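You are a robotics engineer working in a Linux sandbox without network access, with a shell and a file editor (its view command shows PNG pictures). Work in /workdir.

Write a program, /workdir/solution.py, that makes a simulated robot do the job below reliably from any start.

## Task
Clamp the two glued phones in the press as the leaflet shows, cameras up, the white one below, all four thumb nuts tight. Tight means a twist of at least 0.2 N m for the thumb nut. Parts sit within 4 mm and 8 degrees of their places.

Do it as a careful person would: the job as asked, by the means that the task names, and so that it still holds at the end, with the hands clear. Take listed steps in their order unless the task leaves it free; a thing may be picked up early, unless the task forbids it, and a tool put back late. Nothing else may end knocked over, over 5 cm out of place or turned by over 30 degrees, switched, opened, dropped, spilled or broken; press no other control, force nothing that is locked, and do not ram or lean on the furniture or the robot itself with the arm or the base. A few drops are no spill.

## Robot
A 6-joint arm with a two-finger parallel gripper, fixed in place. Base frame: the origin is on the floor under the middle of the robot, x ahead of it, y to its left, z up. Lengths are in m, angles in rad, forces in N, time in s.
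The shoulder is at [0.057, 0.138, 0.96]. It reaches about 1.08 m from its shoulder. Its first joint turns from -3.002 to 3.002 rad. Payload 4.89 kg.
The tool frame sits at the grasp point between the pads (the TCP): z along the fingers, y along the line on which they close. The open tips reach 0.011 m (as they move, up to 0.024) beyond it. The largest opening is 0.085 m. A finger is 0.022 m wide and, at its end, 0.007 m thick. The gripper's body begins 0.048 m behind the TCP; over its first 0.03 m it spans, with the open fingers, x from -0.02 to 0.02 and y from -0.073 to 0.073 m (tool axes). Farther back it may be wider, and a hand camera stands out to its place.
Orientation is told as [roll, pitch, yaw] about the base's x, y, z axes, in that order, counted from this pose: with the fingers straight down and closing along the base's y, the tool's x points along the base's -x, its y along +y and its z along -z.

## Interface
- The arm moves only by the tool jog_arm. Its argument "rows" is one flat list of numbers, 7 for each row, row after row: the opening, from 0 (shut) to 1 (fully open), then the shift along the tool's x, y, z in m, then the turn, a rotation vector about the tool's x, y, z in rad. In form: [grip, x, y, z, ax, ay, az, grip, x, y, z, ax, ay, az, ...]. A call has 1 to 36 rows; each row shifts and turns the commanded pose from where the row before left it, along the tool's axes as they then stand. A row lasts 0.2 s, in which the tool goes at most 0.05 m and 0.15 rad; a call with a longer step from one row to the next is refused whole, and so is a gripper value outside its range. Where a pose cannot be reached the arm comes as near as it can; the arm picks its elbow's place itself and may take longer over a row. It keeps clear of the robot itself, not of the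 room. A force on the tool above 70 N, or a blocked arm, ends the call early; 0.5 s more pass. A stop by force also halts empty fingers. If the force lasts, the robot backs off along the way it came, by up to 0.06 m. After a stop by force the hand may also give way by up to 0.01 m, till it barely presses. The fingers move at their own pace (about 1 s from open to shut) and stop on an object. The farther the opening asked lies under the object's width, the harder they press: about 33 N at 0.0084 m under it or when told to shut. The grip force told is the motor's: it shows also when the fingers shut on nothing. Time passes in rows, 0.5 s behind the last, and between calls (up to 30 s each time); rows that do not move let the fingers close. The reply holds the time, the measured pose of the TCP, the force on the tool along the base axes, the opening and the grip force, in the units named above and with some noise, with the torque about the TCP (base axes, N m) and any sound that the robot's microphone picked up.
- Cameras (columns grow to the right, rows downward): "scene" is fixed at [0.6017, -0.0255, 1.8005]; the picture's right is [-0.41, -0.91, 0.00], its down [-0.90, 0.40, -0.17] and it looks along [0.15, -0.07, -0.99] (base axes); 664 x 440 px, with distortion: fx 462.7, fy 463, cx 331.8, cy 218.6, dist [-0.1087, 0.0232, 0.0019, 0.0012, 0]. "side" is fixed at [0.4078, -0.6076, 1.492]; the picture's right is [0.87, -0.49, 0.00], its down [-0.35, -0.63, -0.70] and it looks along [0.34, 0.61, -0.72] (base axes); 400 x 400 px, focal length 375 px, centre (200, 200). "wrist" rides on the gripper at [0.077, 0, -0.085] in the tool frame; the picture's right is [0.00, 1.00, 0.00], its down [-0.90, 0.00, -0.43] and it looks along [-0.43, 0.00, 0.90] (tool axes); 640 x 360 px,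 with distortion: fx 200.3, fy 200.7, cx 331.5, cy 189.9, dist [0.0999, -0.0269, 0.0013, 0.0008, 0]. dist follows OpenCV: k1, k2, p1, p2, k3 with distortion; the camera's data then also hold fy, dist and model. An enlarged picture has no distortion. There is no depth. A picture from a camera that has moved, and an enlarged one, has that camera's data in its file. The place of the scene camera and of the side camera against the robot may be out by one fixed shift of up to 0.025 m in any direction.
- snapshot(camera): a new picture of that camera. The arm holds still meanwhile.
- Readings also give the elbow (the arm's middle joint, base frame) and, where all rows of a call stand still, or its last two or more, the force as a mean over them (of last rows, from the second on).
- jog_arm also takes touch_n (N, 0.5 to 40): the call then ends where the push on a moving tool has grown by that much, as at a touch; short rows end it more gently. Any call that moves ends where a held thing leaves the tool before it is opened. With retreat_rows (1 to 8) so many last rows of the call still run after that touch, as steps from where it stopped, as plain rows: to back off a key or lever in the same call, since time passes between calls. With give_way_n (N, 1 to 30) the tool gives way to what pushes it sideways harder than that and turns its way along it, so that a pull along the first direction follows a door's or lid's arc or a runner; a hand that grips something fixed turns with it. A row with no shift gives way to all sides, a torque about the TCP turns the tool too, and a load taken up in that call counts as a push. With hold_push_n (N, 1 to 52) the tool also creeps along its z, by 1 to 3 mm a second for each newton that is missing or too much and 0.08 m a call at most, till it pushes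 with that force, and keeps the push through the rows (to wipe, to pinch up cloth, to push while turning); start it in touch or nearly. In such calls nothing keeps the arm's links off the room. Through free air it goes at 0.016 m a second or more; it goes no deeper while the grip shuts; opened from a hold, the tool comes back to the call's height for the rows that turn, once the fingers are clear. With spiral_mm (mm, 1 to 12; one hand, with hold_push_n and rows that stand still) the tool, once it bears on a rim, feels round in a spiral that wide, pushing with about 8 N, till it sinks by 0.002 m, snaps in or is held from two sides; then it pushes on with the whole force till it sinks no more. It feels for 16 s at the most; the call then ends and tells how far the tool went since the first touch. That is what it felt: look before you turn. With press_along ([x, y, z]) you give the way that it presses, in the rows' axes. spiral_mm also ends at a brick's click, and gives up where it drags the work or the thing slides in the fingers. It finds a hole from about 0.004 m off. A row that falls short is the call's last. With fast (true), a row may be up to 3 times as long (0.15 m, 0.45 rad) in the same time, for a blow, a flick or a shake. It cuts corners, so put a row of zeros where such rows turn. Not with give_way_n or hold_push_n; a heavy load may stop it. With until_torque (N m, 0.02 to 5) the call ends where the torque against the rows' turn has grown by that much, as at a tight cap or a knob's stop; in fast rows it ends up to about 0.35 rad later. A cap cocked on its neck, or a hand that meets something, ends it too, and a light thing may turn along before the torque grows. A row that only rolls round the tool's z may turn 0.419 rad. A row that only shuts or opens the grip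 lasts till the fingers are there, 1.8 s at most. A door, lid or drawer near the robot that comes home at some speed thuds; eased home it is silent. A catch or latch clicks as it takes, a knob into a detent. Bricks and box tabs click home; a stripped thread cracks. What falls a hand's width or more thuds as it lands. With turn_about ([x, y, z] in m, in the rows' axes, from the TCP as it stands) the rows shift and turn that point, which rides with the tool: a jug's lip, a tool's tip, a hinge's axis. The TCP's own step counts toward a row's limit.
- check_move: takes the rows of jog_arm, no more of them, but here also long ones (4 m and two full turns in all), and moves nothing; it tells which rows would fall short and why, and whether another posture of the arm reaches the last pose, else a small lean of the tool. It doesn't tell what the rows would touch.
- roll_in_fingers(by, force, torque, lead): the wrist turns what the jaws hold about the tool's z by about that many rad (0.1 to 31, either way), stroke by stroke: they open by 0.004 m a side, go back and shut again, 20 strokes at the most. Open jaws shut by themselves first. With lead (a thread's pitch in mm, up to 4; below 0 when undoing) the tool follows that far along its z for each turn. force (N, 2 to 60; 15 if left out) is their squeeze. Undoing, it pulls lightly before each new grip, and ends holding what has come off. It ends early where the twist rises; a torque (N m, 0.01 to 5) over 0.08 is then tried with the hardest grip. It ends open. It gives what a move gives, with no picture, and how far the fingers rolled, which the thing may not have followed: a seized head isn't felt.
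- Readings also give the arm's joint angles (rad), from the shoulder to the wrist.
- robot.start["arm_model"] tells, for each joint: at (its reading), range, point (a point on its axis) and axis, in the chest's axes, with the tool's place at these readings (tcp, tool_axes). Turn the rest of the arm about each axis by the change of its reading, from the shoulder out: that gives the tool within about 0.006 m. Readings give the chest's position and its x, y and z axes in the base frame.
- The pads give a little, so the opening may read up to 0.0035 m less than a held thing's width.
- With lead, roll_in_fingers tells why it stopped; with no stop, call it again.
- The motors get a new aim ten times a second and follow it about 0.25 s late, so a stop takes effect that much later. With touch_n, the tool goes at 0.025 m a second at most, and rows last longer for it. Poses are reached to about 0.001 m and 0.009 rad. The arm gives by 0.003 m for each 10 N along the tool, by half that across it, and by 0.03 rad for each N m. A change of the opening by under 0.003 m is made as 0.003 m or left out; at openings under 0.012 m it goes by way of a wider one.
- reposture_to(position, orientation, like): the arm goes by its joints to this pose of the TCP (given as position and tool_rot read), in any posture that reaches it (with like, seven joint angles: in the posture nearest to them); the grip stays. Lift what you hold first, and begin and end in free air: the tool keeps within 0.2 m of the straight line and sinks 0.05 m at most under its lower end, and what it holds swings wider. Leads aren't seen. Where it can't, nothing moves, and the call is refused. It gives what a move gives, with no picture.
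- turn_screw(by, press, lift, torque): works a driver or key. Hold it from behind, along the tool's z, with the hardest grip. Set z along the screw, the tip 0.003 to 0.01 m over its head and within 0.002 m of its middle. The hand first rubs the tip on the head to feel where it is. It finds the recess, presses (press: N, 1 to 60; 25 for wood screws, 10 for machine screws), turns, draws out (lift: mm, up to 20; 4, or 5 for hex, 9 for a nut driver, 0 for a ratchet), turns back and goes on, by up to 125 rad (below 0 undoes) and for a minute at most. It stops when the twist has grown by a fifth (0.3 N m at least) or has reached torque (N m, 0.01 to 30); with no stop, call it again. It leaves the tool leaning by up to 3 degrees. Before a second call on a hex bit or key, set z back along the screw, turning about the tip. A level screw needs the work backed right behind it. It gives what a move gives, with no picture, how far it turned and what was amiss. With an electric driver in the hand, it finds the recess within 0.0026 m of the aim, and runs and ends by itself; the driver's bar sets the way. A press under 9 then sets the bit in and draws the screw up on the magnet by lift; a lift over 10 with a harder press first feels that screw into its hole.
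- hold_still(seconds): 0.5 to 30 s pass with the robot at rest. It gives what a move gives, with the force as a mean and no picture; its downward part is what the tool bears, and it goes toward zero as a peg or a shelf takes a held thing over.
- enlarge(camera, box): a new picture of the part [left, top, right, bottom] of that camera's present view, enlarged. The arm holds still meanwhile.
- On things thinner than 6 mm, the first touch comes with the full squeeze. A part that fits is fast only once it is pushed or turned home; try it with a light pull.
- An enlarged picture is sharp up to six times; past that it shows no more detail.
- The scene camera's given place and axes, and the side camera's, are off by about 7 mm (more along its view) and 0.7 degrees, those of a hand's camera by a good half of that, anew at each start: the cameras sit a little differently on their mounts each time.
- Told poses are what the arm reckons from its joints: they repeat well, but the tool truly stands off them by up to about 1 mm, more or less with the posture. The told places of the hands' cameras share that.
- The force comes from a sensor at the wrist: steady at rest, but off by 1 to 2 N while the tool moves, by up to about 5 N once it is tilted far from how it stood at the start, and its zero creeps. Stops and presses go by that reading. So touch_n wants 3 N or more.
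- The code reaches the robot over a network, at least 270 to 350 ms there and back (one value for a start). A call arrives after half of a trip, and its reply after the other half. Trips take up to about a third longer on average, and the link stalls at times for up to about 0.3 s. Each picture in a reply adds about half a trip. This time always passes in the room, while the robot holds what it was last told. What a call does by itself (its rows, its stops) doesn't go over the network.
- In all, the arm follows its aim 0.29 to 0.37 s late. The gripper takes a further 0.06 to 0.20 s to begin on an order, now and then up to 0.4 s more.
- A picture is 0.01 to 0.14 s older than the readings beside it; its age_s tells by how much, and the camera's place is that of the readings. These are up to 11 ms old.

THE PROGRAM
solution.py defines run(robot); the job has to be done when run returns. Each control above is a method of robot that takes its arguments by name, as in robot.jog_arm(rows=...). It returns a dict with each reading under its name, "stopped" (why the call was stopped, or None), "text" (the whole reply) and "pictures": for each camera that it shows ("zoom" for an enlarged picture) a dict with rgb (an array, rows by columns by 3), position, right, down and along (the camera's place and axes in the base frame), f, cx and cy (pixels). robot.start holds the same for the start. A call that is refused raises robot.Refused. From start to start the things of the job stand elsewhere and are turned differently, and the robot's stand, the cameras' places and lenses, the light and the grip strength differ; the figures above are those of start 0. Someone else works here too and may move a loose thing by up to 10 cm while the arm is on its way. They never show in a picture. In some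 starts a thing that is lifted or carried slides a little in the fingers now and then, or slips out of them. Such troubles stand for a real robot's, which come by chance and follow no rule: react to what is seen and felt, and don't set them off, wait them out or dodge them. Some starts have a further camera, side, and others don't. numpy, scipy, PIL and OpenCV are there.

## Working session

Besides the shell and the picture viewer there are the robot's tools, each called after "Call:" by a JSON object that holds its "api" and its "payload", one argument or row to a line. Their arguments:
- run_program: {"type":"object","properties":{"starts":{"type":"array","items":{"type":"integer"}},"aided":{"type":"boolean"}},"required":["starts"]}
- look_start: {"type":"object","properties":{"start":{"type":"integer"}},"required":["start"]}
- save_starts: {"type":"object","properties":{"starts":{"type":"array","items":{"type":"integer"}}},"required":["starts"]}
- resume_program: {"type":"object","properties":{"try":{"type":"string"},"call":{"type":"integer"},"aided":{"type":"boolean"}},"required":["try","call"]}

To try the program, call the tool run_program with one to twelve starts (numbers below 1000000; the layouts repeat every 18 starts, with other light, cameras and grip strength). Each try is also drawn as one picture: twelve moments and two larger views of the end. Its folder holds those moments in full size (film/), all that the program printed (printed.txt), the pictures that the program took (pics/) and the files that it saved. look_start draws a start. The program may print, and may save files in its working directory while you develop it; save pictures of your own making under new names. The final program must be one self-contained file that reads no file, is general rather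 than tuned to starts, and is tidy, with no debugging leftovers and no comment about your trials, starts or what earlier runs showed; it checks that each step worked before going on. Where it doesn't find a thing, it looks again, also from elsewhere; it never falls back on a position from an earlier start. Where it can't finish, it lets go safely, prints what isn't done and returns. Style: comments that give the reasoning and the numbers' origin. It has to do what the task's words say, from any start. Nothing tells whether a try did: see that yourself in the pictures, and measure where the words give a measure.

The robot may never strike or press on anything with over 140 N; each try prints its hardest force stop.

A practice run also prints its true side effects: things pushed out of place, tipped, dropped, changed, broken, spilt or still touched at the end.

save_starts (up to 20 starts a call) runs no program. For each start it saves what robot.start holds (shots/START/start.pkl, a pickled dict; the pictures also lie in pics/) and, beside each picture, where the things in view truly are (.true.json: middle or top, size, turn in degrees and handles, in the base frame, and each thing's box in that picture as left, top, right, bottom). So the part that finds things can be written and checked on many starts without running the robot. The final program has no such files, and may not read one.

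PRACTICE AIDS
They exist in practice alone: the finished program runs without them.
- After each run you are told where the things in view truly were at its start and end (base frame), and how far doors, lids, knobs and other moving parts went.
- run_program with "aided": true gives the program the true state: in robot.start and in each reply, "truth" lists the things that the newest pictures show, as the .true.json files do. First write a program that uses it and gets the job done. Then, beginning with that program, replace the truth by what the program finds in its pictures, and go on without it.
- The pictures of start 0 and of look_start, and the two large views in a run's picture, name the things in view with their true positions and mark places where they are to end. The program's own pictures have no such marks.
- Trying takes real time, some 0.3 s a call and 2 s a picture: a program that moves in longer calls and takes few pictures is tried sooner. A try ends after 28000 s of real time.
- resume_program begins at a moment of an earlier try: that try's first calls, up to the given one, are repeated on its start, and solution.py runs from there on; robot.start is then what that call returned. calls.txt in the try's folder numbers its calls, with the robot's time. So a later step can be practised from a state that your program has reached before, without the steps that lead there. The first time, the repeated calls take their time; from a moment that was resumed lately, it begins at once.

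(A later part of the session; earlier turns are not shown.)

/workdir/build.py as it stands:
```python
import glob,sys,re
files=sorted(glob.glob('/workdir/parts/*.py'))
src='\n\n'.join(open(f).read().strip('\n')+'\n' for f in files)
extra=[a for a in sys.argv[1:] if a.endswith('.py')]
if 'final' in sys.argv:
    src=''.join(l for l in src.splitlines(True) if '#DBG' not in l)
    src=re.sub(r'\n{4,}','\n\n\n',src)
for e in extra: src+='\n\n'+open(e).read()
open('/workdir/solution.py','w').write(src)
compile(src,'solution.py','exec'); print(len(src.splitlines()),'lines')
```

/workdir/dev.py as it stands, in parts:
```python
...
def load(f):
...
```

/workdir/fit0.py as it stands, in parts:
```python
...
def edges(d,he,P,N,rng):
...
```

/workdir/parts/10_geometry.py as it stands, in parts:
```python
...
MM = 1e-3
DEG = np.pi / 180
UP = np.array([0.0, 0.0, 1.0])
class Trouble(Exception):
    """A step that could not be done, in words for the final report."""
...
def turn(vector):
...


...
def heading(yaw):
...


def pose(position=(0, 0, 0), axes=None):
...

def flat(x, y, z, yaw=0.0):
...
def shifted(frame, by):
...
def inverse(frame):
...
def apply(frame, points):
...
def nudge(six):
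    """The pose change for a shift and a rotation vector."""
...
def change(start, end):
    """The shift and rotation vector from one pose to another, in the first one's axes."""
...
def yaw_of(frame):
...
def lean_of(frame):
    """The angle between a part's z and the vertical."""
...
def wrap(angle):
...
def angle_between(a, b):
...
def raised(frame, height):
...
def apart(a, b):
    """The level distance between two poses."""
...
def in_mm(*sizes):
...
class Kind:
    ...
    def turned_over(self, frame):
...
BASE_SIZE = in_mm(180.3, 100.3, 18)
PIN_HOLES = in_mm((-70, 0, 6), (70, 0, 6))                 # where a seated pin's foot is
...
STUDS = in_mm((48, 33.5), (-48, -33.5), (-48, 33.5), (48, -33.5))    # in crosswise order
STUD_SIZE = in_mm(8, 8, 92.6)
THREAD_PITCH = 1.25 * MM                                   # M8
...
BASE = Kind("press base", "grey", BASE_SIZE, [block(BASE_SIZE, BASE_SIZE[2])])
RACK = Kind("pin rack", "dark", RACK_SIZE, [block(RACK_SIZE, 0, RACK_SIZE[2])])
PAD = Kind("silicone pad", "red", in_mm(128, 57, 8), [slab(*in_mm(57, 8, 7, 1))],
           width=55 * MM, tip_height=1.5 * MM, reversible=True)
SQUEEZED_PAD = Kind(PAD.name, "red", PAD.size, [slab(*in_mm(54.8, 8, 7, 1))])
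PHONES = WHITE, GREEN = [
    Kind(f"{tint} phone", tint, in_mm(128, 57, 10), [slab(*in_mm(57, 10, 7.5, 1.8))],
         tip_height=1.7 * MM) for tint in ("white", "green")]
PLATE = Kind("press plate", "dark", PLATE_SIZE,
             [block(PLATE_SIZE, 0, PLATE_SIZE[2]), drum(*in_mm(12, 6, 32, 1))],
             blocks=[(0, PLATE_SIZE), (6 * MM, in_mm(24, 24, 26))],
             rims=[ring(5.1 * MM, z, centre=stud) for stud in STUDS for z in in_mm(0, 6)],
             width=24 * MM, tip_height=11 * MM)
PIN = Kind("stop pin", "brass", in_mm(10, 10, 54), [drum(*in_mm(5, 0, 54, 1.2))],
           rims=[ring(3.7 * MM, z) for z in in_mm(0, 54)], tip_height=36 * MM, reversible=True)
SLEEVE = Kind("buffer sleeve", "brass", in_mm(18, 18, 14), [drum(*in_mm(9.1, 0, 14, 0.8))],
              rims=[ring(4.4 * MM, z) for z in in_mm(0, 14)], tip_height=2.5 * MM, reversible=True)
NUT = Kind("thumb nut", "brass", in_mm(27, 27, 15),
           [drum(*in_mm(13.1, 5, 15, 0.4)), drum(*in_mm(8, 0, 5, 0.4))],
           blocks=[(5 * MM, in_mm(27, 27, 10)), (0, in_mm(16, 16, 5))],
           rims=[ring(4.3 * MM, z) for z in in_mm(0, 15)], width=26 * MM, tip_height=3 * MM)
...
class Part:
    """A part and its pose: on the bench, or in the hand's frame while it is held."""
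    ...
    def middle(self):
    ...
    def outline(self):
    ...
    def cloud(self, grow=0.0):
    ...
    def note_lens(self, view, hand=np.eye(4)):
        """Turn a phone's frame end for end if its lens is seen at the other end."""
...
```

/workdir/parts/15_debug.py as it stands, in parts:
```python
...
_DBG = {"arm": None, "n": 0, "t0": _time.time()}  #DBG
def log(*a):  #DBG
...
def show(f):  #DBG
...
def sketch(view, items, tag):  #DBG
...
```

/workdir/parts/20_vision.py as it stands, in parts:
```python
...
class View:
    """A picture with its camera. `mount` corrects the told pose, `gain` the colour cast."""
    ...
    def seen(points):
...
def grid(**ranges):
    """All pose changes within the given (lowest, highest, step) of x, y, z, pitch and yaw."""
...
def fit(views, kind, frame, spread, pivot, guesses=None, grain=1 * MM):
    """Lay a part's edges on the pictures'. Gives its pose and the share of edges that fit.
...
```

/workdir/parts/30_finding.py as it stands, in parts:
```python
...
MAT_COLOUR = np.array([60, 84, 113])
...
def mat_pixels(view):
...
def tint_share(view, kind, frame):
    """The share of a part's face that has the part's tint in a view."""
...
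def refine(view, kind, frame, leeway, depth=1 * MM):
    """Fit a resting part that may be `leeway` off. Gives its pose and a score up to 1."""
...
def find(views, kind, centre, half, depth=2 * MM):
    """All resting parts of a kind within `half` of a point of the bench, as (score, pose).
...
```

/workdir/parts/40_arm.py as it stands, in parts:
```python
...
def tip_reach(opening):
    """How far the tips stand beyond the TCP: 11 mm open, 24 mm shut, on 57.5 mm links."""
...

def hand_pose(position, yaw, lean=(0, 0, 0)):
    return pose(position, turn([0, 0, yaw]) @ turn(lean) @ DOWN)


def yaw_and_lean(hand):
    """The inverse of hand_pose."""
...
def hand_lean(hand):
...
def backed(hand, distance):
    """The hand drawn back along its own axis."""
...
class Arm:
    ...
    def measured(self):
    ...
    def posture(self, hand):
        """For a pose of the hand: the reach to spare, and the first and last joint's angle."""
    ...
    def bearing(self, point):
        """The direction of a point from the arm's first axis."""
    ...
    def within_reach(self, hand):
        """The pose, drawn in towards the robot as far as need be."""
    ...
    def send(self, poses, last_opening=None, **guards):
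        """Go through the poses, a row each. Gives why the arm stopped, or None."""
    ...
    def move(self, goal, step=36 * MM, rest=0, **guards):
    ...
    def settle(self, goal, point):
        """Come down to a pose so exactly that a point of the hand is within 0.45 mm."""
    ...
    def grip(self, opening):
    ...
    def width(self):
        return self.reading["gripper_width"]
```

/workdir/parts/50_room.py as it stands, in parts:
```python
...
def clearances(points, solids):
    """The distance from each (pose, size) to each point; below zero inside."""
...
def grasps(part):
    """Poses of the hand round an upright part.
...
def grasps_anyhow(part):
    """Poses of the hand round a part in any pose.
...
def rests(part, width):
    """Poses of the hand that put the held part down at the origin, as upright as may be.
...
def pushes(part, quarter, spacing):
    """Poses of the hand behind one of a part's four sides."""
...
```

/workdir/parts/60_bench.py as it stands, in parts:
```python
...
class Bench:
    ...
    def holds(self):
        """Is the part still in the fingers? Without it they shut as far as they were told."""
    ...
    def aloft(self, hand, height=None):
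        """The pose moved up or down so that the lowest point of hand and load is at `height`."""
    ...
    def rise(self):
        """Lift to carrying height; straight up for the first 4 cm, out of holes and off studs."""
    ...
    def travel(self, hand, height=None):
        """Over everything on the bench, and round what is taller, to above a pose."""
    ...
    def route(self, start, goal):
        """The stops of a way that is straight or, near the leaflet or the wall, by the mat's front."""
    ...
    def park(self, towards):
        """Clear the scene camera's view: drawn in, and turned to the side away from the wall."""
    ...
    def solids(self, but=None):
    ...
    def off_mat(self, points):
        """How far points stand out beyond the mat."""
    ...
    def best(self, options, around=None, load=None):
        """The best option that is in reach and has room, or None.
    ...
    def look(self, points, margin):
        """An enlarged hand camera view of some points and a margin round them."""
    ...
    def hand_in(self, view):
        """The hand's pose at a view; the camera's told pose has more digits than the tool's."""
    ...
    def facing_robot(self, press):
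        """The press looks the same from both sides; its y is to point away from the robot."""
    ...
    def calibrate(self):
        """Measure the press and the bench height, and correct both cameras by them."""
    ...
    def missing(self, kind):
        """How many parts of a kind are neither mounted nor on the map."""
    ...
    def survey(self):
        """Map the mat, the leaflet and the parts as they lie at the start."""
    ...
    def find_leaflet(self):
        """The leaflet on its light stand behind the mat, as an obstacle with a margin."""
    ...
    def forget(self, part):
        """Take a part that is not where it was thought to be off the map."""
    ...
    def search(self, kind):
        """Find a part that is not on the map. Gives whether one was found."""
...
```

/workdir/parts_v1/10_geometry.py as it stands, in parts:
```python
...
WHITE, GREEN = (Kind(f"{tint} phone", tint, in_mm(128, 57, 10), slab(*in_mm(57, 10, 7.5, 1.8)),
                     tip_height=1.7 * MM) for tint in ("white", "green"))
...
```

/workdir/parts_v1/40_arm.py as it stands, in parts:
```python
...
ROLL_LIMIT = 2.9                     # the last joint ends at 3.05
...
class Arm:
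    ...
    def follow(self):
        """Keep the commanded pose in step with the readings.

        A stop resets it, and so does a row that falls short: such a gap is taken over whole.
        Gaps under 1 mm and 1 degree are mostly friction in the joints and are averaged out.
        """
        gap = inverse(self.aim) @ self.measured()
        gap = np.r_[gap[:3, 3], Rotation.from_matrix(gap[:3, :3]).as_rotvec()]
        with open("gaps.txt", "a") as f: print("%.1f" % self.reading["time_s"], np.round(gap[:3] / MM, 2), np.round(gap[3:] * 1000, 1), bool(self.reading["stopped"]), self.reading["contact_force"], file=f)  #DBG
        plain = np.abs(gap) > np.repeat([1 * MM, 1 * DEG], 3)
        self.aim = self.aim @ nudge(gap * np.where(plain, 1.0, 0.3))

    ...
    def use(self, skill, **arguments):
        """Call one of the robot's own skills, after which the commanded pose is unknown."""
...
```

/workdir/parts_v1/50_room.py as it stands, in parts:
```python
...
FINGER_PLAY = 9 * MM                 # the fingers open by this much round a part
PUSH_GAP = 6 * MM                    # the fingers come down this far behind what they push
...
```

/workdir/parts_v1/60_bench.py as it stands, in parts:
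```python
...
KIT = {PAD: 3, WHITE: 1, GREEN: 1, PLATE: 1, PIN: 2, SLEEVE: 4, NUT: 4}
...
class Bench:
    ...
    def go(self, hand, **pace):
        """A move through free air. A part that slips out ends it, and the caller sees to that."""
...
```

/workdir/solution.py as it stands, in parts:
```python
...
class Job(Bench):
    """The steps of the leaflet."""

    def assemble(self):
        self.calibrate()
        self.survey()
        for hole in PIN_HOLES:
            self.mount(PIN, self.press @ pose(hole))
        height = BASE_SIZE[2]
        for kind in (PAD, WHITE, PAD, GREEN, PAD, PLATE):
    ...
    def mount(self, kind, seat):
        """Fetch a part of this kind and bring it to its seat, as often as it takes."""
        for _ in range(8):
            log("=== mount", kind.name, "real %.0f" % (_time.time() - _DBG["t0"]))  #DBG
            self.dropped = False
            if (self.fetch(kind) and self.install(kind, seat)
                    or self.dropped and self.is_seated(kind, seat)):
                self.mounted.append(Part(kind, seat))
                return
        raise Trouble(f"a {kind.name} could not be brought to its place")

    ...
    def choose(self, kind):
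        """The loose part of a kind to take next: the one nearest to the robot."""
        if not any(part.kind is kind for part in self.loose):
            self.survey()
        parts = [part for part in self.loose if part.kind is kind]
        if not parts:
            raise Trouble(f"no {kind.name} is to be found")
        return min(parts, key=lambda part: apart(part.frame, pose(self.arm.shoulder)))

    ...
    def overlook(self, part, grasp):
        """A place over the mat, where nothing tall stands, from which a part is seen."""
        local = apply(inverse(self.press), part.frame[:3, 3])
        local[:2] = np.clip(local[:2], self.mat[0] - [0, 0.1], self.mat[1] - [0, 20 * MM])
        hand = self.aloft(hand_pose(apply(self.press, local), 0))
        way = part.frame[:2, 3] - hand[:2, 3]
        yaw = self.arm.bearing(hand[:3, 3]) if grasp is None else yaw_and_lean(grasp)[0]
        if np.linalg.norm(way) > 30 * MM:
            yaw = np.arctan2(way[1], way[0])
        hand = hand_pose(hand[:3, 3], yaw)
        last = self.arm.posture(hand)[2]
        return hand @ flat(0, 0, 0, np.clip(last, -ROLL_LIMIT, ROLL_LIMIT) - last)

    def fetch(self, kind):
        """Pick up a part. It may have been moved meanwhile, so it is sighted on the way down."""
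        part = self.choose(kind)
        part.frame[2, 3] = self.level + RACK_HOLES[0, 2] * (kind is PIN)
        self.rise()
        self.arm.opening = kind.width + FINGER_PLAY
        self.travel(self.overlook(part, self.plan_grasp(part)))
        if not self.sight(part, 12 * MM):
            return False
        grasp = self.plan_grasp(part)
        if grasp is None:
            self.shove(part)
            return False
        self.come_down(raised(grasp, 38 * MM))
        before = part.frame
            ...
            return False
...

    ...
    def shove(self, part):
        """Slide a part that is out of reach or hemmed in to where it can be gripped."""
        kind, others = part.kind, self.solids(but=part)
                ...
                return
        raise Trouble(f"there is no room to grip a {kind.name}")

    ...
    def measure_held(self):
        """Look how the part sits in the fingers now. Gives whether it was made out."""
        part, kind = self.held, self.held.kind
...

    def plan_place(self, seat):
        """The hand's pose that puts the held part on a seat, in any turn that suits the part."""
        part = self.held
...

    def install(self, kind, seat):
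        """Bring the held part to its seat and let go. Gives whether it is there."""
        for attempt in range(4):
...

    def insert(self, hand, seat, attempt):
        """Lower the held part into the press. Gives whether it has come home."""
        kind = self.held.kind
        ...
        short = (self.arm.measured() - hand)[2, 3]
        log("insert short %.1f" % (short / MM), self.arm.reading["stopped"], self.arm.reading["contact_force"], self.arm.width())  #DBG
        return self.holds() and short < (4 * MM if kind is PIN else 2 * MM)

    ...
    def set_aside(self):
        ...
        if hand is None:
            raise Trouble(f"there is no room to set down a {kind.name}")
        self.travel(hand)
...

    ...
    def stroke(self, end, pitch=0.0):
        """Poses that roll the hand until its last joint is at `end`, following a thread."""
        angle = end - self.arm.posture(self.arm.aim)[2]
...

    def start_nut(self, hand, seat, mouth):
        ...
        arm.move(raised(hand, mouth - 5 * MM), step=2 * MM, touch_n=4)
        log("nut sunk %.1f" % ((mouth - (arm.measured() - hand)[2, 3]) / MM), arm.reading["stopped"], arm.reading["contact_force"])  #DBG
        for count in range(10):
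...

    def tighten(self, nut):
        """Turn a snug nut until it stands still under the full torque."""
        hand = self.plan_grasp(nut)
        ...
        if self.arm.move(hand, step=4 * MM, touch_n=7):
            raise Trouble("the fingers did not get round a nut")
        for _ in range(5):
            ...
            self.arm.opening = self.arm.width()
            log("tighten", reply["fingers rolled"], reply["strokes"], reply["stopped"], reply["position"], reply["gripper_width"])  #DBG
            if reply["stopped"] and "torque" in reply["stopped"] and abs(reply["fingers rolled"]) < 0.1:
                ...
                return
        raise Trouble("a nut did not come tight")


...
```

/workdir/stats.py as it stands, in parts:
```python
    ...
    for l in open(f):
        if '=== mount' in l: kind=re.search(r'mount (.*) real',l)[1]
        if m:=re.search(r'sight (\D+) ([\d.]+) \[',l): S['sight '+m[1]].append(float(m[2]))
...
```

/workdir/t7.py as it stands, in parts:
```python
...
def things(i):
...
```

```bash
cat > /workdir/parts/70_job.py <<'EOF'
# ---------------------------------------------------------------- the job

SQUEEZE = 9 * MM                     # an opening this far under the width gives the full 33 N
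STROKE = 2.9                         # the last joint's angle at each end of a turning stroke
SNUG_TORQUE = 0.12
TIGHT_TORQUE = 0.3                   # 0.2 N m is asked for; the fingers slip at 0.45
SPARE_TRIES = 12                     # for each step of the leaflet
# The parts have about 1 mm of play in the press, and the tool may truly stand 1 mm off. So a
# part that is blocked is measured anew, and then tried this far to each side.
RETRIES = in_mm((0, 0, 0), (0, 0, 0), (0, 1, 0), (0, -1, 0), (1, 0, 0), (-1, 0, 0))


def is_seated(part, seat):
    """Has a part that slipped out fallen into its place? A nut cannot."""
    kind, local = part.kind, inverse(seat) @ part.frame
    twist = 0 if kind.round else wrap(yaw_of(local)) if kind in PHONES else wrap(2 * yaw_of(local)) / 2
    return (kind is not NUT and np.hypot(*local[:2, 3]) < 3 * MM and abs(local[2, 3]) < 2 * MM
            and max(lean_of(local), abs(twist)) < 4 * DEG)


class Job(Bench):
    """The steps of the leaflet."""

    def __init__(self, robot):
        super().__init__(robot)
        self.grasp = None                # the one that holds the held part
        self.tried = []                  # the hand's poses at all grasps so far
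        self.tight_nuts = 0

    def assemble(self):
        self.calibrate()
        self.survey()
        self.mount(PIN, [self.press @ pose(hole) for hole in PIN_HOLES])
        height = BASE_SIZE[2]
        for kind in (PAD, WHITE, PAD, GREEN, PAD, PLATE):
            self.mount(kind, [self.press @ flat(0, 0, height)])
            height += kind.size[2]
        for kind in (SLEEVE, NUT):
            self.mount(kind, [self.press @ flat(*stud, height) for stud in STUDS])
            height += kind.size[2]
        for nut in self.mounted[-len(STUDS):]:
            self.tighten(nut)
            self.tight_nuts += 1

    def mount(self, kind, seats):
        """Fill these seats with parts of a kind, starting anew after each mishap."""
        for _ in range(len(seats) + SPARE_TRIES):
            log("=== mount", kind.name, "real %.0f" % (_time.time() - _DBG["t0"]))  #DBG
            part = self.choose(kind)
            filled = [i for i, seat in enumerate(seats) if is_seated(part, seat)]
            if filled:
                log("fell into its seat")  #DBG
                self.loose.remove(part)
            elif not (self.fetch(part) and self.install(seats[0])):
                continue
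            self.mounted.append(Part(kind, seats.pop(filled[0] if filled else 0)))
            if not seats:
                return
        raise Trouble(f"a {kind.name} could not be brought to its place")

    def left_to_do(self):
        counts = {kind: count - sum(part.kind is kind for part in self.mounted) for kind, count in KIT.items()}
        return ", ".join([f"fit {count} x {kind.name}" for kind, count in counts.items() if count]
                         + [f"tighten {len(STUDS) - self.tight_nuts} x {NUT.name}"])

    def withdraw(self):
        """Put down whatever is still held, and take the hand away."""
        try:
            if self.holds():
                self.set_aside()
            self.let_go()
            self.park(self.arm.aim[:3, 3] if self.press is None else self.press[:3, 3])
        except (Trouble, self.robot.Refused) as trouble:
            self.arm.grip(self.arm.width() + FINGER_PLAY)
            print(f"The hand has let go, but could not be withdrawn: {trouble}.")

    # ---- taking a part

    def choose(self, kind):
        """The part of a kind to take next: one that has strayed, else the nearest."""
        while self.missing(kind) and self.search(kind):
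            pass
        parts = [part for part in self.loose if part.kind is kind]
        if not parts:
            raise Trouble(f"no {kind.name} is to be found")
        return min(parts, key=lambda part: (not part.strayed, apart(part.frame, pose(self.arm.shoulder))))

    def plan_grasp(self, part):
        """The best grasp, and rather not one that has been tried before."""
        def repeats(hand):
            return any(np.abs(hand - other).max() < 0.3 and apart(hand, other) < 12 * MM
                       for other in nearby)

        nearby = [hand for hand in self.tried if np.linalg.norm(hand[:3, 3] - part.middle()) < 0.1]
        options = grasps_anyhow(part) if part.strayed else grasps(part)
        return self.best((option._replace(cost=option.cost + 12 * repeats(option.hand))
                          for option in options), around=part)

    def sight(self, part, leeway):
        """Measure a part where it is expected. Gives whether it is there."""
        kind = part.kind
        view = self.look(part.outline(), leeway * (1.5 if kind.round else 3.5))
        frame, score = refine(view, kind, part.frame, leeway, 0.5 * MM)
        log("sight", kind.name, round(score, 2), show(inverse(part.frame) @ frame), sketch(view, [(kind, frame)], "see " + kind.name))  #DBG
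        # Pads and sleeves fit to 0.85 and more; glare hides a part of the others' edges.
        if score < (0.7 if kind in (PAD, SLEEVE) else 0.5):
            self.forget(part)
            return False
        frame[2, 3] = part.frame[2, 3]
        part.frame = frame
        part.note_lens(view)
        return True

    def overlook(self, part, grasp):
        """A place over the mat, where nothing tall stands, from which a part is seen."""
        local = apply(inverse(self.press), part.frame[:3, 3])
        local[:2] = np.clip(local[:2], self.mat[0] - [0, 0.1], self.mat[1] - [0, 20 * MM])
        hand = self.aloft(hand_pose(apply(self.press, local), 0))
        way = part.frame[:2, 3] - hand[:2, 3]
        yaw = self.arm.bearing(hand[:3, 3]) if grasp is None else yaw_and_lean(grasp.hand)[0]
        if np.linalg.norm(way) > 30 * MM:
            yaw = np.arctan2(way[1], way[0])
        hand = hand_pose(hand[:3, 3], yaw)
        last = self.arm.posture(hand)[2]
        return hand @ flat(0, 0, 0, np.clip(last, -ROLL_LIMIT, ROLL_LIMIT) - last)

    def fetch(self, part):
        """Pick up a part. It may have been moved meanwhile, so it is sighted on the way down."""
        if part.strayed:
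            return self.retrieve(part)
        self.rise()
        self.arm.opening = part.kind.width + FINGER_PLAY
        self.travel(self.overlook(part, self.plan_grasp(part)))
        if not self.sight(part, 12 * MM):
            return False
        grasp = self.plan_grasp(part)
        if grasp is None:
            self.shove(part)
            return False
        self.come_down(raised(grasp.hand, 38 * MM))
        before, lens_evidence = part.frame, part.lens_evidence
        if not self.sight(part, 5 * MM):
            return False
        if apart(before, part.frame) > 4 * MM or angle_between(before, part.frame) > 4 * DEG:
            return False
        grasp = grasp._replace(hand=part.frame @ inverse(before) @ grasp.hand)
        self.go(raised(grasp.hand, 22 * MM))
        return self.pick_up(part, grasp, [grasp.hand])

    def retrieve(self, part):
        """Pick up a part that a search has just measured, however it lies."""
        grasp = self.plan_grasp(part)
        if grasp is None:
            if lean_of(part.frame) > 1 * DEG or part.frame[2, 3] > self.level + 1 * MM:
                raise Trouble(f"a {part.kind.name} lies where it cannot be gripped")
            self.shove(part)
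            return False
        start = self.arm.within_reach(backed(grasp.hand, 35 * MM))
        self.arm.opening = grasp.width + FINGER_PLAY
        self.travel(start)
        return self.pick_up(part, grasp, [start, grasp.hand])

    def come_down(self, hand):
        if apart(hand, self.arm.aim) > 15 * MM or angle_between(hand, self.arm.aim) > 45 * DEG:
            self.travel(hand)
        self.go(hand)

    def shove(self, part):
        """Slide a part that is out of reach or hemmed in to where it can be gripped."""
        kind, others = part.kind, self.solids(but=part)
        for distance, quarter in product(in_mm(30, 50, 70, 90, 110), range(4)):
            way = heading(yaw_of(part.frame) + quarter * np.pi / 2)
            sweep = np.vstack([part.cloud() + way * length for length in np.linspace(8 * MM, distance, 8)])
            there = Part(kind, shifted(part.frame, way * distance))
            if (clearances(sweep, others).min() < 3 * MM
                    or self.off_mat(there.outline()) > max(self.off_mat(part.outline()), 0)):
                continue
            # Two fingers apart push it straight.
            spacing = 0.35 * kind.size[1 - quarter % 2] * (not kind.round)
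            push = self.best(pushes(part, quarter, spacing))
            before, part.frame = part.frame, there.frame
            grasp = self.best(grasps(part), around=part)
            if push is None or grasp is None or self.arm.posture(grasp.hand)[0] < 30 * MM:
                part.frame = before
                continue
            log("shove", distance, quarter)  #DBG
            self.arm.opening = spacing
            self.come_down(raised(push.hand, 38 * MM))
            if not self.arm.move(push.hand, step=5 * MM, touch_n=7):
                self.arm.move(shifted(push.hand, way * (distance + PUSH_GAP)), step=5 * MM, touch_n=15)
            log("shoved", self.arm.reading["stopped"], self.arm.reading["contact_force"])  #DBG
            self.go(shifted(self.arm.aim, -5 * MM * way))
            return
        raise Trouble(f"there is no room to grip a {kind.name}")

    def pick_up(self, part, grasp, approach):
        """Feel the way in through the poses of `approach`, grip the part and lift it."""
        arm, kind = self.arm, part.kind
        self.tried.append(grasp.hand)
        if any(arm.move(hand, step=5 * MM, touch_n=7) for hand in approach):
            log("blocked", np.round(change(grasp.hand, arm.aim)[:3] / MM, 1), arm.reading["contact_force"])  #DBG
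            self.go(backed(arm.aim, 20 * MM))
            self.forget(part)
            return False
        arm.grip(grasp.width - SQUEEZE if grasp.square else 0)
        # The fingers centre and square the part; only the hand's other errors stay with it.
        error = change(arm.measured(), grasp.hand) * [1, 0, 1, 0, 1, 0]
        self.loose.remove(part)
        self.held, part.frame = part, nudge(error) @ inverse(grasp.hand) @ part.frame
        if kind.reversible and part.frame[2, 2] > 0:
            part.frame = kind.turned_over(part.frame)
        self.grasp = grasp._replace(square=grasp.square and abs(arm.width() - grasp.width) < 4 * MM)
        log("gripped", arm.width(), self.grasp.square, show(part.frame), arm.reading["contact_force"])  #DBG
        # One that has strayed may be wedged, and is not to be torn out.
        if not self.holds() or part.strayed and arm.move(raised(arm.aim, 35 * MM), step=5 * MM, touch_n=25):
            return self.lose()
        self.rise()
        return self.holds() or self.lose()

    def lose(self):
        """Give up the held part: where it is now has to be found out."""
        log("LOST", self.held.kind.name, self.arm.width(), show(inverse(self.press) @ self.arm.measured()), (self.arm.reading["stopped"] or "")[:60])  #DBG
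        self.clue = apply(self.arm.measured(), self.held.middle())
        self.let_go()
        return False

    def let_go(self, retreat=0.0):
        self.arm.grip(max(self.arm.width(), self.grasp.width if self.held else 0) + FINGER_PLAY)
        self.held = None
        if retreat:
            self.go(backed(self.arm.aim, retreat), step=15 * MM)
        self.rise()

    # ---- placing a part

    def measure_held(self):
        """Look how the part sits in the fingers now. Gives whether it was made out."""
        part, kind = self.held, self.held.kind
        shape = SQUEEZED_PAD if kind is PAD else kind
        view = self.look(apply(self.arm.measured(), part.outline()), 6 * MM if kind.round else 15 * MM)
        hand = self.hand_in(view)
        expected, pivot = hand @ part.frame, hand @ pose((0, 0, tip_reach(kind.width) - 5 * MM))
        yaw = 0 if kind.round else 0.05
        slide = 8 * MM if kind.round else 20 * MM
        frame, share = fit([view], shape, expected, [slide, 1 * MM, 4 * MM, 0.01, 0.2, yaw], pivot,
                           grid(x=(-slide, slide, 1 * MM), z=(-3 * MM, 9 * MM, 1.5 * MM),
                                pitch=(-0.48, 0.48, 0.04)))
        log("held", kind.name, round(share, 2), show(inverse(pivot) @ frame @ inverse(expected) @ pivot))  #DBG
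        # A small part's distance shows poorly, so unless it has plainly slid, its depth in
        # the fingers is taken to be the same as before.
        steady, steady_share = fit([view], shape, expected, [1 * MM, 1 * MM, 0.2 * MM, 0.005, 0.01, yaw], pivot)
        if steady_share > share - 0.06:
            frame, share = steady, steady_share
        log("  steady", round(steady_share, 2), show(inverse(pivot) @ steady @ inverse(expected) @ pivot), sketch(view, [(shape, frame)], "held " + kind.name))  #DBG
        if share < 0.4:
            return False
        part.frame = inverse(hand) @ frame
        part.note_lens(view, hand)
        return True

    def plan_place(self, seat):
        """The hand's pose that puts the held part on a seat, in any turn that suits the part."""
        part, kind = self.held, self.held.kind
        ways = 36 if kind.round else 1 if kind in PHONES else 2
        hands = [seat @ flat(0, 0, 0, 2 * np.pi * i / ways) @ inverse(part.frame) for i in range(ways)]
        # A nut has to turn about the tool's axis, and the first stroke is to be a long one.
        if not self.grasp.square or kind is NUT and hand_lean(hands[0]) > 3 * DEG:
            return None
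        place = self.best(Option(hand, 3 * self.arm.posture(hand)[2] * (kind is NUT), kind.width)
                          for hand in hands)
        return place and place.hand

    def install(self, seat):
        """Bring the held part to its seat and let go. Gives whether it is there."""
        kind = self.held.kind
        for offset in RETRIES:
            hand = self.plan_place(seat)
            if hand is None:
                break
            self.travel(hand)
            if not self.holds():
                return self.lose()
            if not self.measure_held():
                break
            hand = self.plan_place(seat @ pose(offset))
            if hand is None:
                break
            if angle_between(hand, self.arm.aim) > 15 * DEG:
                self.travel(hand)
            if self.insert(hand, seat):
                self.let_go()
                return self.confirm(kind, seat)
            if not self.holds():
                return self.lose()
        self.set_aside()
        return False

    def insert(self, hand, seat):
        """Lower the held part into the press. Gives whether it has come home."""
        def short():
            return (arm.measured() - hand)[2, 3]

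        arm, kind = self.arm, self.held.kind
        mouth = self.level + (BASE_SIZE[2] if kind is PIN else STUD_SIZE[2]) - seat[2, 3]
        if self.holds():
            arm.settle(raised(hand, mouth + 5 * MM), self.held.frame[:3, 3])
        if not self.holds():
            return False
        if kind is NUT:
            return self.start_nut(raised(hand, mouth)) and self.run_nut_down(hand, seat)
        # A flat part that catches by one end turns in the fingers at about 5 N; the round
        # ones need more to ride in over their chamfers.
        arm.move(raised(hand, -1.5 * MM), step=4 * MM, touch_n=10 if kind.round else 4)
        log("insert short %.1f" % (short() / MM), (arm.reading["stopped"] or "")[:50], arm.reading["contact_force"], arm.width())  #DBG
        if kind.round and self.holds() and short() > mouth - 4 * MM:
            arm.send([arm.aim] * 2, hold_push_n=10, spiral_mm=2.5, press_along=(-arm.aim[2, :3]).tolist())
            log("spiral short %.1f" % (short() / MM), np.round((arm.measured() - hand)[:2, 3] / MM, 1), arm.reading["text"][:400])  #DBG
        return self.holds() and short() < 3.5 * MM

    def confirm(self, kind, seat):
        """Has a part stayed on its seat as the hand went away?"""
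        share = tint_share(self.look(apply(seat, kind.body), 10 * MM), kind, seat)
        log("confirm %.2f" % share)  #DBG
        if share < 0.3:
            self.clue = seat[:3, 3]
        return share >= 0.3

    def free_spots(self, kind):
        """The roomiest spots of the mat within easy reach, each with a cost for want of room."""
        ticks = [np.arange(low + 50 * MM, high - 40 * MM, 20 * MM) for low, high in self.mat.T]
        spots = np.array([spot for spot in apply(self.press, list(product(*ticks, [0])))
                          if self.arm.posture(hand_pose(spot, 0))[0] > 70 * MM])
        # The mat's front edge is near the bench's, and what tips over may roll.
        front = apply(inverse(self.press), spots)[:, 1] - self.mat[0, 1]
        room = np.minimum(clearances(spots + 3 * MM * UP, self.solids()).min(0), 0.8 * front)
        return [(spots[i], max(0, kind.size[0] / 2 + 40 * MM - room[i]) / (5 * MM))
                for i in np.argsort(-room)[:25]]

    def set_aside(self):
        """Put the held part down on a free spot of the mat, from where it is taken anew."""
        part, kind, sure = self.held, self.held.kind, self.grasp.square
        width = round(self.arm.width(), 3)
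        self.rise()
        place = self.best((Option(shifted(rest.hand, spot), rest.cost + cost, width) for rest, (spot, cost)
                           in product(rests(part, width), self.free_spots(kind))), load=part.cloud())
        if place is None:
            raise Trouble(f"there is no room to set down a {kind.name}")
        self.travel(place.hand)
        if self.holds():
            self.go(raised(place.hand, 20 * MM if sure else 70 * MM))
        if not self.holds():
            self.lose()
            return
        self.arm.move(raised(place.hand, -4 * MM if sure else -25 * MM), step=4 * MM, touch_n=6)
        frame, short = place.hand @ part.frame, (self.arm.measured() - place.hand)[2, 3]
        log("set aside short %.1f lean %.0f at" % (short / MM, lean_of(frame) / DEG), np.round((inverse(self.press) @ frame)[:3, 3] / MM), self.holds())  #DBG
        self.loose.append(Part(kind, flat(*frame[:2, 3], self.level, yaw_of(frame))))
        self.loose[-1].lens_evidence = part.lens_evidence
        if not (sure and self.holds() and lean_of(frame) < 1 * DEG and abs(short) < 4 * MM):
            self.forget(self.loose[-1])
        self.let_go(retreat=40 * MM)

    # ---- the nuts

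    def stroke(self, end, pitch=0.0):
        """Poses that roll the hand until its last joint is at `end`, following a thread."""
        angle = end - self.arm.posture(self.arm.aim)[2]
        count = int(abs(angle) / 0.41) + 1
        return [self.arm.aim @ flat(0, 0, pitch * part / (2 * np.pi), part)
                for part in angle * np.arange(1, count + 1) / count]

    def start_nut(self, tip):
        """Set the held nut on its stud's tip and give it a turn. Gives whether the thread took."""
        arm = self.arm
        arm.move(raised(tip, -5 * MM), step=2 * MM, touch_n=6)
        log("nut sunk %.1f" % ((tip - arm.measured())[2, 3] / MM), arm.reading["contact_force"])  #DBG
        if self.holds():
            arm.send(self.stroke(STROKE, THREAD_PITCH), until_torque=SNUG_TORQUE)
        log("first stroke sunk %.1f" % ((tip - arm.measured())[2, 3] / MM), arm.reading["stopped"], arm.reading["contact_force"])  #DBG
        pulled = self.holds() and arm.move(raised(arm.aim, 6 * MM), step=1.5 * MM, touch_n=4)
        log("pull sunk %.1f" % ((tip - arm.measured())[2, 3] / MM), bool(pulled), arm.reading["contact_force"])  #DBG
        return bool(pulled) and self.holds()

    def run_nut_down(self, hand, seat):
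        """Turn a started nut, stroke by stroke, until it is snug on its sleeve."""
        arm, stops = self.arm, 0
        for count in range(12):
            arm.grip(NUT.width + FINGER_PLAY)
            if count == 0:
                arm.move(hand_pose([*seat[:2, 3], arm.aim[2, 3]], yaw_and_lean(arm.aim)[0]))
            arm.send(self.stroke(-STROKE), last_opening=NUT.width - SQUEEZE)
            if not self.holds():
                return False
            stopped = arm.send(self.stroke(STROKE, THREAD_PITCH), until_torque=SNUG_TORQUE)
            short = (arm.measured() - hand)[2, 3]
            log("stroke", count, "short %.1f" % (short / MM), np.round((arm.measured() - seat)[:2, 3] / MM, 1), arm.reading["contact_force"], arm.width(), (stopped or "")[:50])  #DBG
            if stopped and short < 3 * MM:
                return True
            stops += bool(stopped)
            if stops > 2:
                break
        # It binds on the way, or never meets the sleeve: take it off again.
        for _ in range(3):
            arm.use(self.robot.roll_in_fingers, by=-20.0, force=30, lead=-THREAD_PITCH / MM)
            log("undo", arm.reading["text"][:300])  #DBG
            if arm.width() < NUT.width + 2 * MM:
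                return False
        self.let_go()
        raise Trouble("a nut has jammed on its stud")

    def tighten(self, nut):
        """Turn a snug nut until it stands still under the full torque."""
        grasp = self.best((option for option in grasps(nut) if hand_lean(option.hand) < 1 * DEG), around=nut)
        if grasp is None:
            raise Trouble("there is no room to grip a nut on its stud")
        self.arm.opening = NUT.width + FINGER_PLAY
        self.travel(grasp.hand)
        self.go(raised(grasp.hand, 18 * MM))
        if self.arm.move(grasp.hand, step=4 * MM, touch_n=7):
            raise Trouble("the fingers did not get round a nut")
        for _ in range(5):
            reply = self.arm.use(self.robot.roll_in_fingers, by=2.0, force=30, torque=TIGHT_TORQUE,
                                 lead=THREAD_PITCH / MM)
            self.arm.opening = self.arm.width()
            log("tighten", reply["fingers rolled"], reply["strokes"], reply["stopped"], reply["position"], reply["gripper_width"])  #DBG
            if reply["stopped"] and "torque" in reply["stopped"] and abs(reply["fingers rolled"]) < 0.1:
                self.rise()
                return
        raise Trouble("a nut did not come tight")


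def run(robot):
    job = Job(robot)
    try:
        job.assemble()
        print("The phones are clamped and all four nuts are tight.")
    except (Trouble, robot.Refused) as trouble:
        print(f"Not finished: {trouble}. Left to do: {job.left_to_do()}.")
    job.withdraw()
    print("real %.0f sim %.0f" % (_time.time() - _DBG["t0"], job.arm.reading["time_s"]))  #DBG
EOF
cd /workdir && sed -i 's/        before, lens_evidence = part.frame, part.lens_evidence/        before = part.frame/' parts/70_job.py && python3 build.py
cat > t20.py <<'EOF'
# offline: survey + nominal plans + routes on all layouts
from t7 import *
import pickle,time,sys,dev
class R: pass
out=[]
dev.log=lambda *a:out.append(a)
def setup(i):
    r=R();r.start=pickle.load(open(f'shots/{i}/start.pkl','rb'));b=Job(r);T=things(i);b.level=.73
    P=[F for k,F,t in T if k is PIN];b.rack=Part(RACK,shifted(P[0],(P[1]-P[0])[:3,3]/2-[0,0,.004]))
    pic=r.start['pictures']['scene'];v=View(pic,np.eye(4));g=MAT_COLOUR/np.median(v.rgb[mat_pixels(v)],0);v=View(pic,np.eye(4),g)
    b.press=flat(*(b.rack.frame@flat(.195,-.105,0))[:2,3],.73,yaw_of(P[0]))
    f=find([v],BASE,b.press[:3,3],.15,depth=.03)
    if f: v.camera=b.press@inverse(b.facing_robot(f[0][1]))@v.camera
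    b.mat=in_mm((-291,-217),(291,137));b.loose=[Part(k,F) for k,F,t in T];b.scene.snapshot=lambda:v
    b.surroundings=[(b.press @ flat(*(box[:2] + box[2:4]) / 2, 0), np.r_[box[2:4] - box[:2], box[4]]) for box in KEEP_OUT]+[b.find_leaflet()]
    return b
if __name__=='__main__':
  for i in map(int,sys.argv[1:]):
    out.clear();b=setup(i);print(i,*out[-1],'bearing %.0f'%(b.arm.bearing(b.press[:3,3])/DEG));t=time.time()
    for p in list(b.loose):
        out.clear();h=b.plan_grasp(p);loc=np.round((inverse(b.press)@p.frame)[:2,3]*1000)
        if h is None or hand_lean(h.hand)>.01 or float(out[0][0].split('/')[1].split()[0])>9: print('    ',p.kind.name,loc,*out[0])
        if h is None:
            b.come_down=lambda h:print('     HAND',show(inverse(b.press)@h));b.arm.move=lambda *a,**k:None;b.go=lambda *a:None;b.shove(p);continue
        b.arm.reading=dict(b.arm.reading,gripper_width=h.width);b.held=Part(p.kind,inverse(h.hand)@p.frame);b.grasp=h
        pl=b.plan_place(b.press@flat(*([0,0] if not p.kind.round else [.07,0] if p.kind is PIN else STUDS[0]),.068 if p.kind is not PIN else .006))
        if pl is None: print('     no place',p.kind.name,loc)
        else:
            rt=b.route(b.aloft(h.hand),b.aloft(pl))
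            if len(rt)>1: print('     route',p.kind.name,loc,[np.round((inverse(b.press)@x)[:2,3]*1000).tolist() for x in rt])
        b.held=None
    print('    %.1fs'%(time.time()-t))
EOF
python3 t20.py 0 4 6 12 14 2>&1 | cut -c1-190
```

```text
1953 lines
0 leaflet 0.73 [ 52.7 196.5  -2.3] [-0.3  0.   1.5] bearing -1
     press plate [239. 100.]   best of 108 (0.1s) cost 7.3/7.7 gap 46.1 yaw/lean -30.0 [ 0. -5.  0.] spare 0.030 j6 0.09 w 24.0 True
     buffer sleeve [-224.  238.]   best of 684 (0.1s) cost 17.8/32.4 gap 9.0 yaw/lean -20.0 [  0. -45.   0.] spare 0.010 j6 0.37 w 18.0 True
     route buffer sleeve [-224.  238.] [[-228.0, -30.0], [44.0, 22.0]]
    1.7s
4 leaflet 0.6 [ 31.2 184.2   6.2] [ 0.5 -0.   4.2] bearing -54
     buffer sleeve [275. 118.]   best of 324 (0.1s) cost 9.9/11.4 gap 11.4 yaw/lean -90.0 [  0. -15.   0.] spare 0.037 j6 0.23 w 18.0 True
    1.6s
6 leaflet 0.7 [ 93.8 196.2   4.3] [-0.6  0.   2.6] bearing -2
     silicone pad [-270.  233.]   best of 190: none
     HAND [-276.6  270.4   65.1] [-123.9  103.9   27.5]
    1.9s
12 leaflet 0.59 [ 34.6 204.8   4.4] [ 0.5  0.  11. ] bearing -6
     silicone pad [-289.  239.]   best of 190 (0.1s) cost 13.3/24.2 gap 31.3 yaw/lean -21.0 [ -0. -15.   0.] spare 0.049 j6 0.49 w 55.0 True
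     route silicone pad [-289.  239.] [[-241.0, -30.0], [-22.0, 0.0]]
    1.6s
14 leaflet 0.68 [ 18.5 203.2   5. ] [ 1.5  0.  -2. ] bearing -9
     silicone pad [-334.   67.]   best of 58 (0.0s) cost 0.0/11.7 gap 40.0 yaw/lean 11.0 [0. 0. 0.] spare 0.053 j6 -0.10 w 55.0 True
     buffer sleeve [309. 126.]   best of 540 (0.1s) cost 13.9/16.0 gap 11.2 yaw/lean -50.0 [ -0. -30.   0.] spare 0.027 j6 0.30 w 18.0 True
    1.6s
```

```bash
cd /workdir && wc -l parts/*.py && ls
```

```text
  240 parts/10_geometry.py
   37 parts/15_debug.py
  201 parts/20_vision.py
  281 parts/30_finding.py
  164 parts/40_arm.py
  154 parts/50_room.py
  424 parts/60_bench.py
  440 parts/70_job.py
 1941 total
build.py
dev.py
dev0.py
exp_survey.py
fit0.py
mont.py
motion.py
mount0.npy
parts
parts_v1
pics
runs
shots
solution.py
solution_010.py
start0
stats.py
t1.py
t10.py
t11.py
t12.py
t13.py
t14.py
t15.py
t2.py
t20.py
t3.py
t4.py
t4b.py
t5.py
t6.py
t7.py
t8.py
t9.py
v
x0.npy
x1.py
x2.py
```

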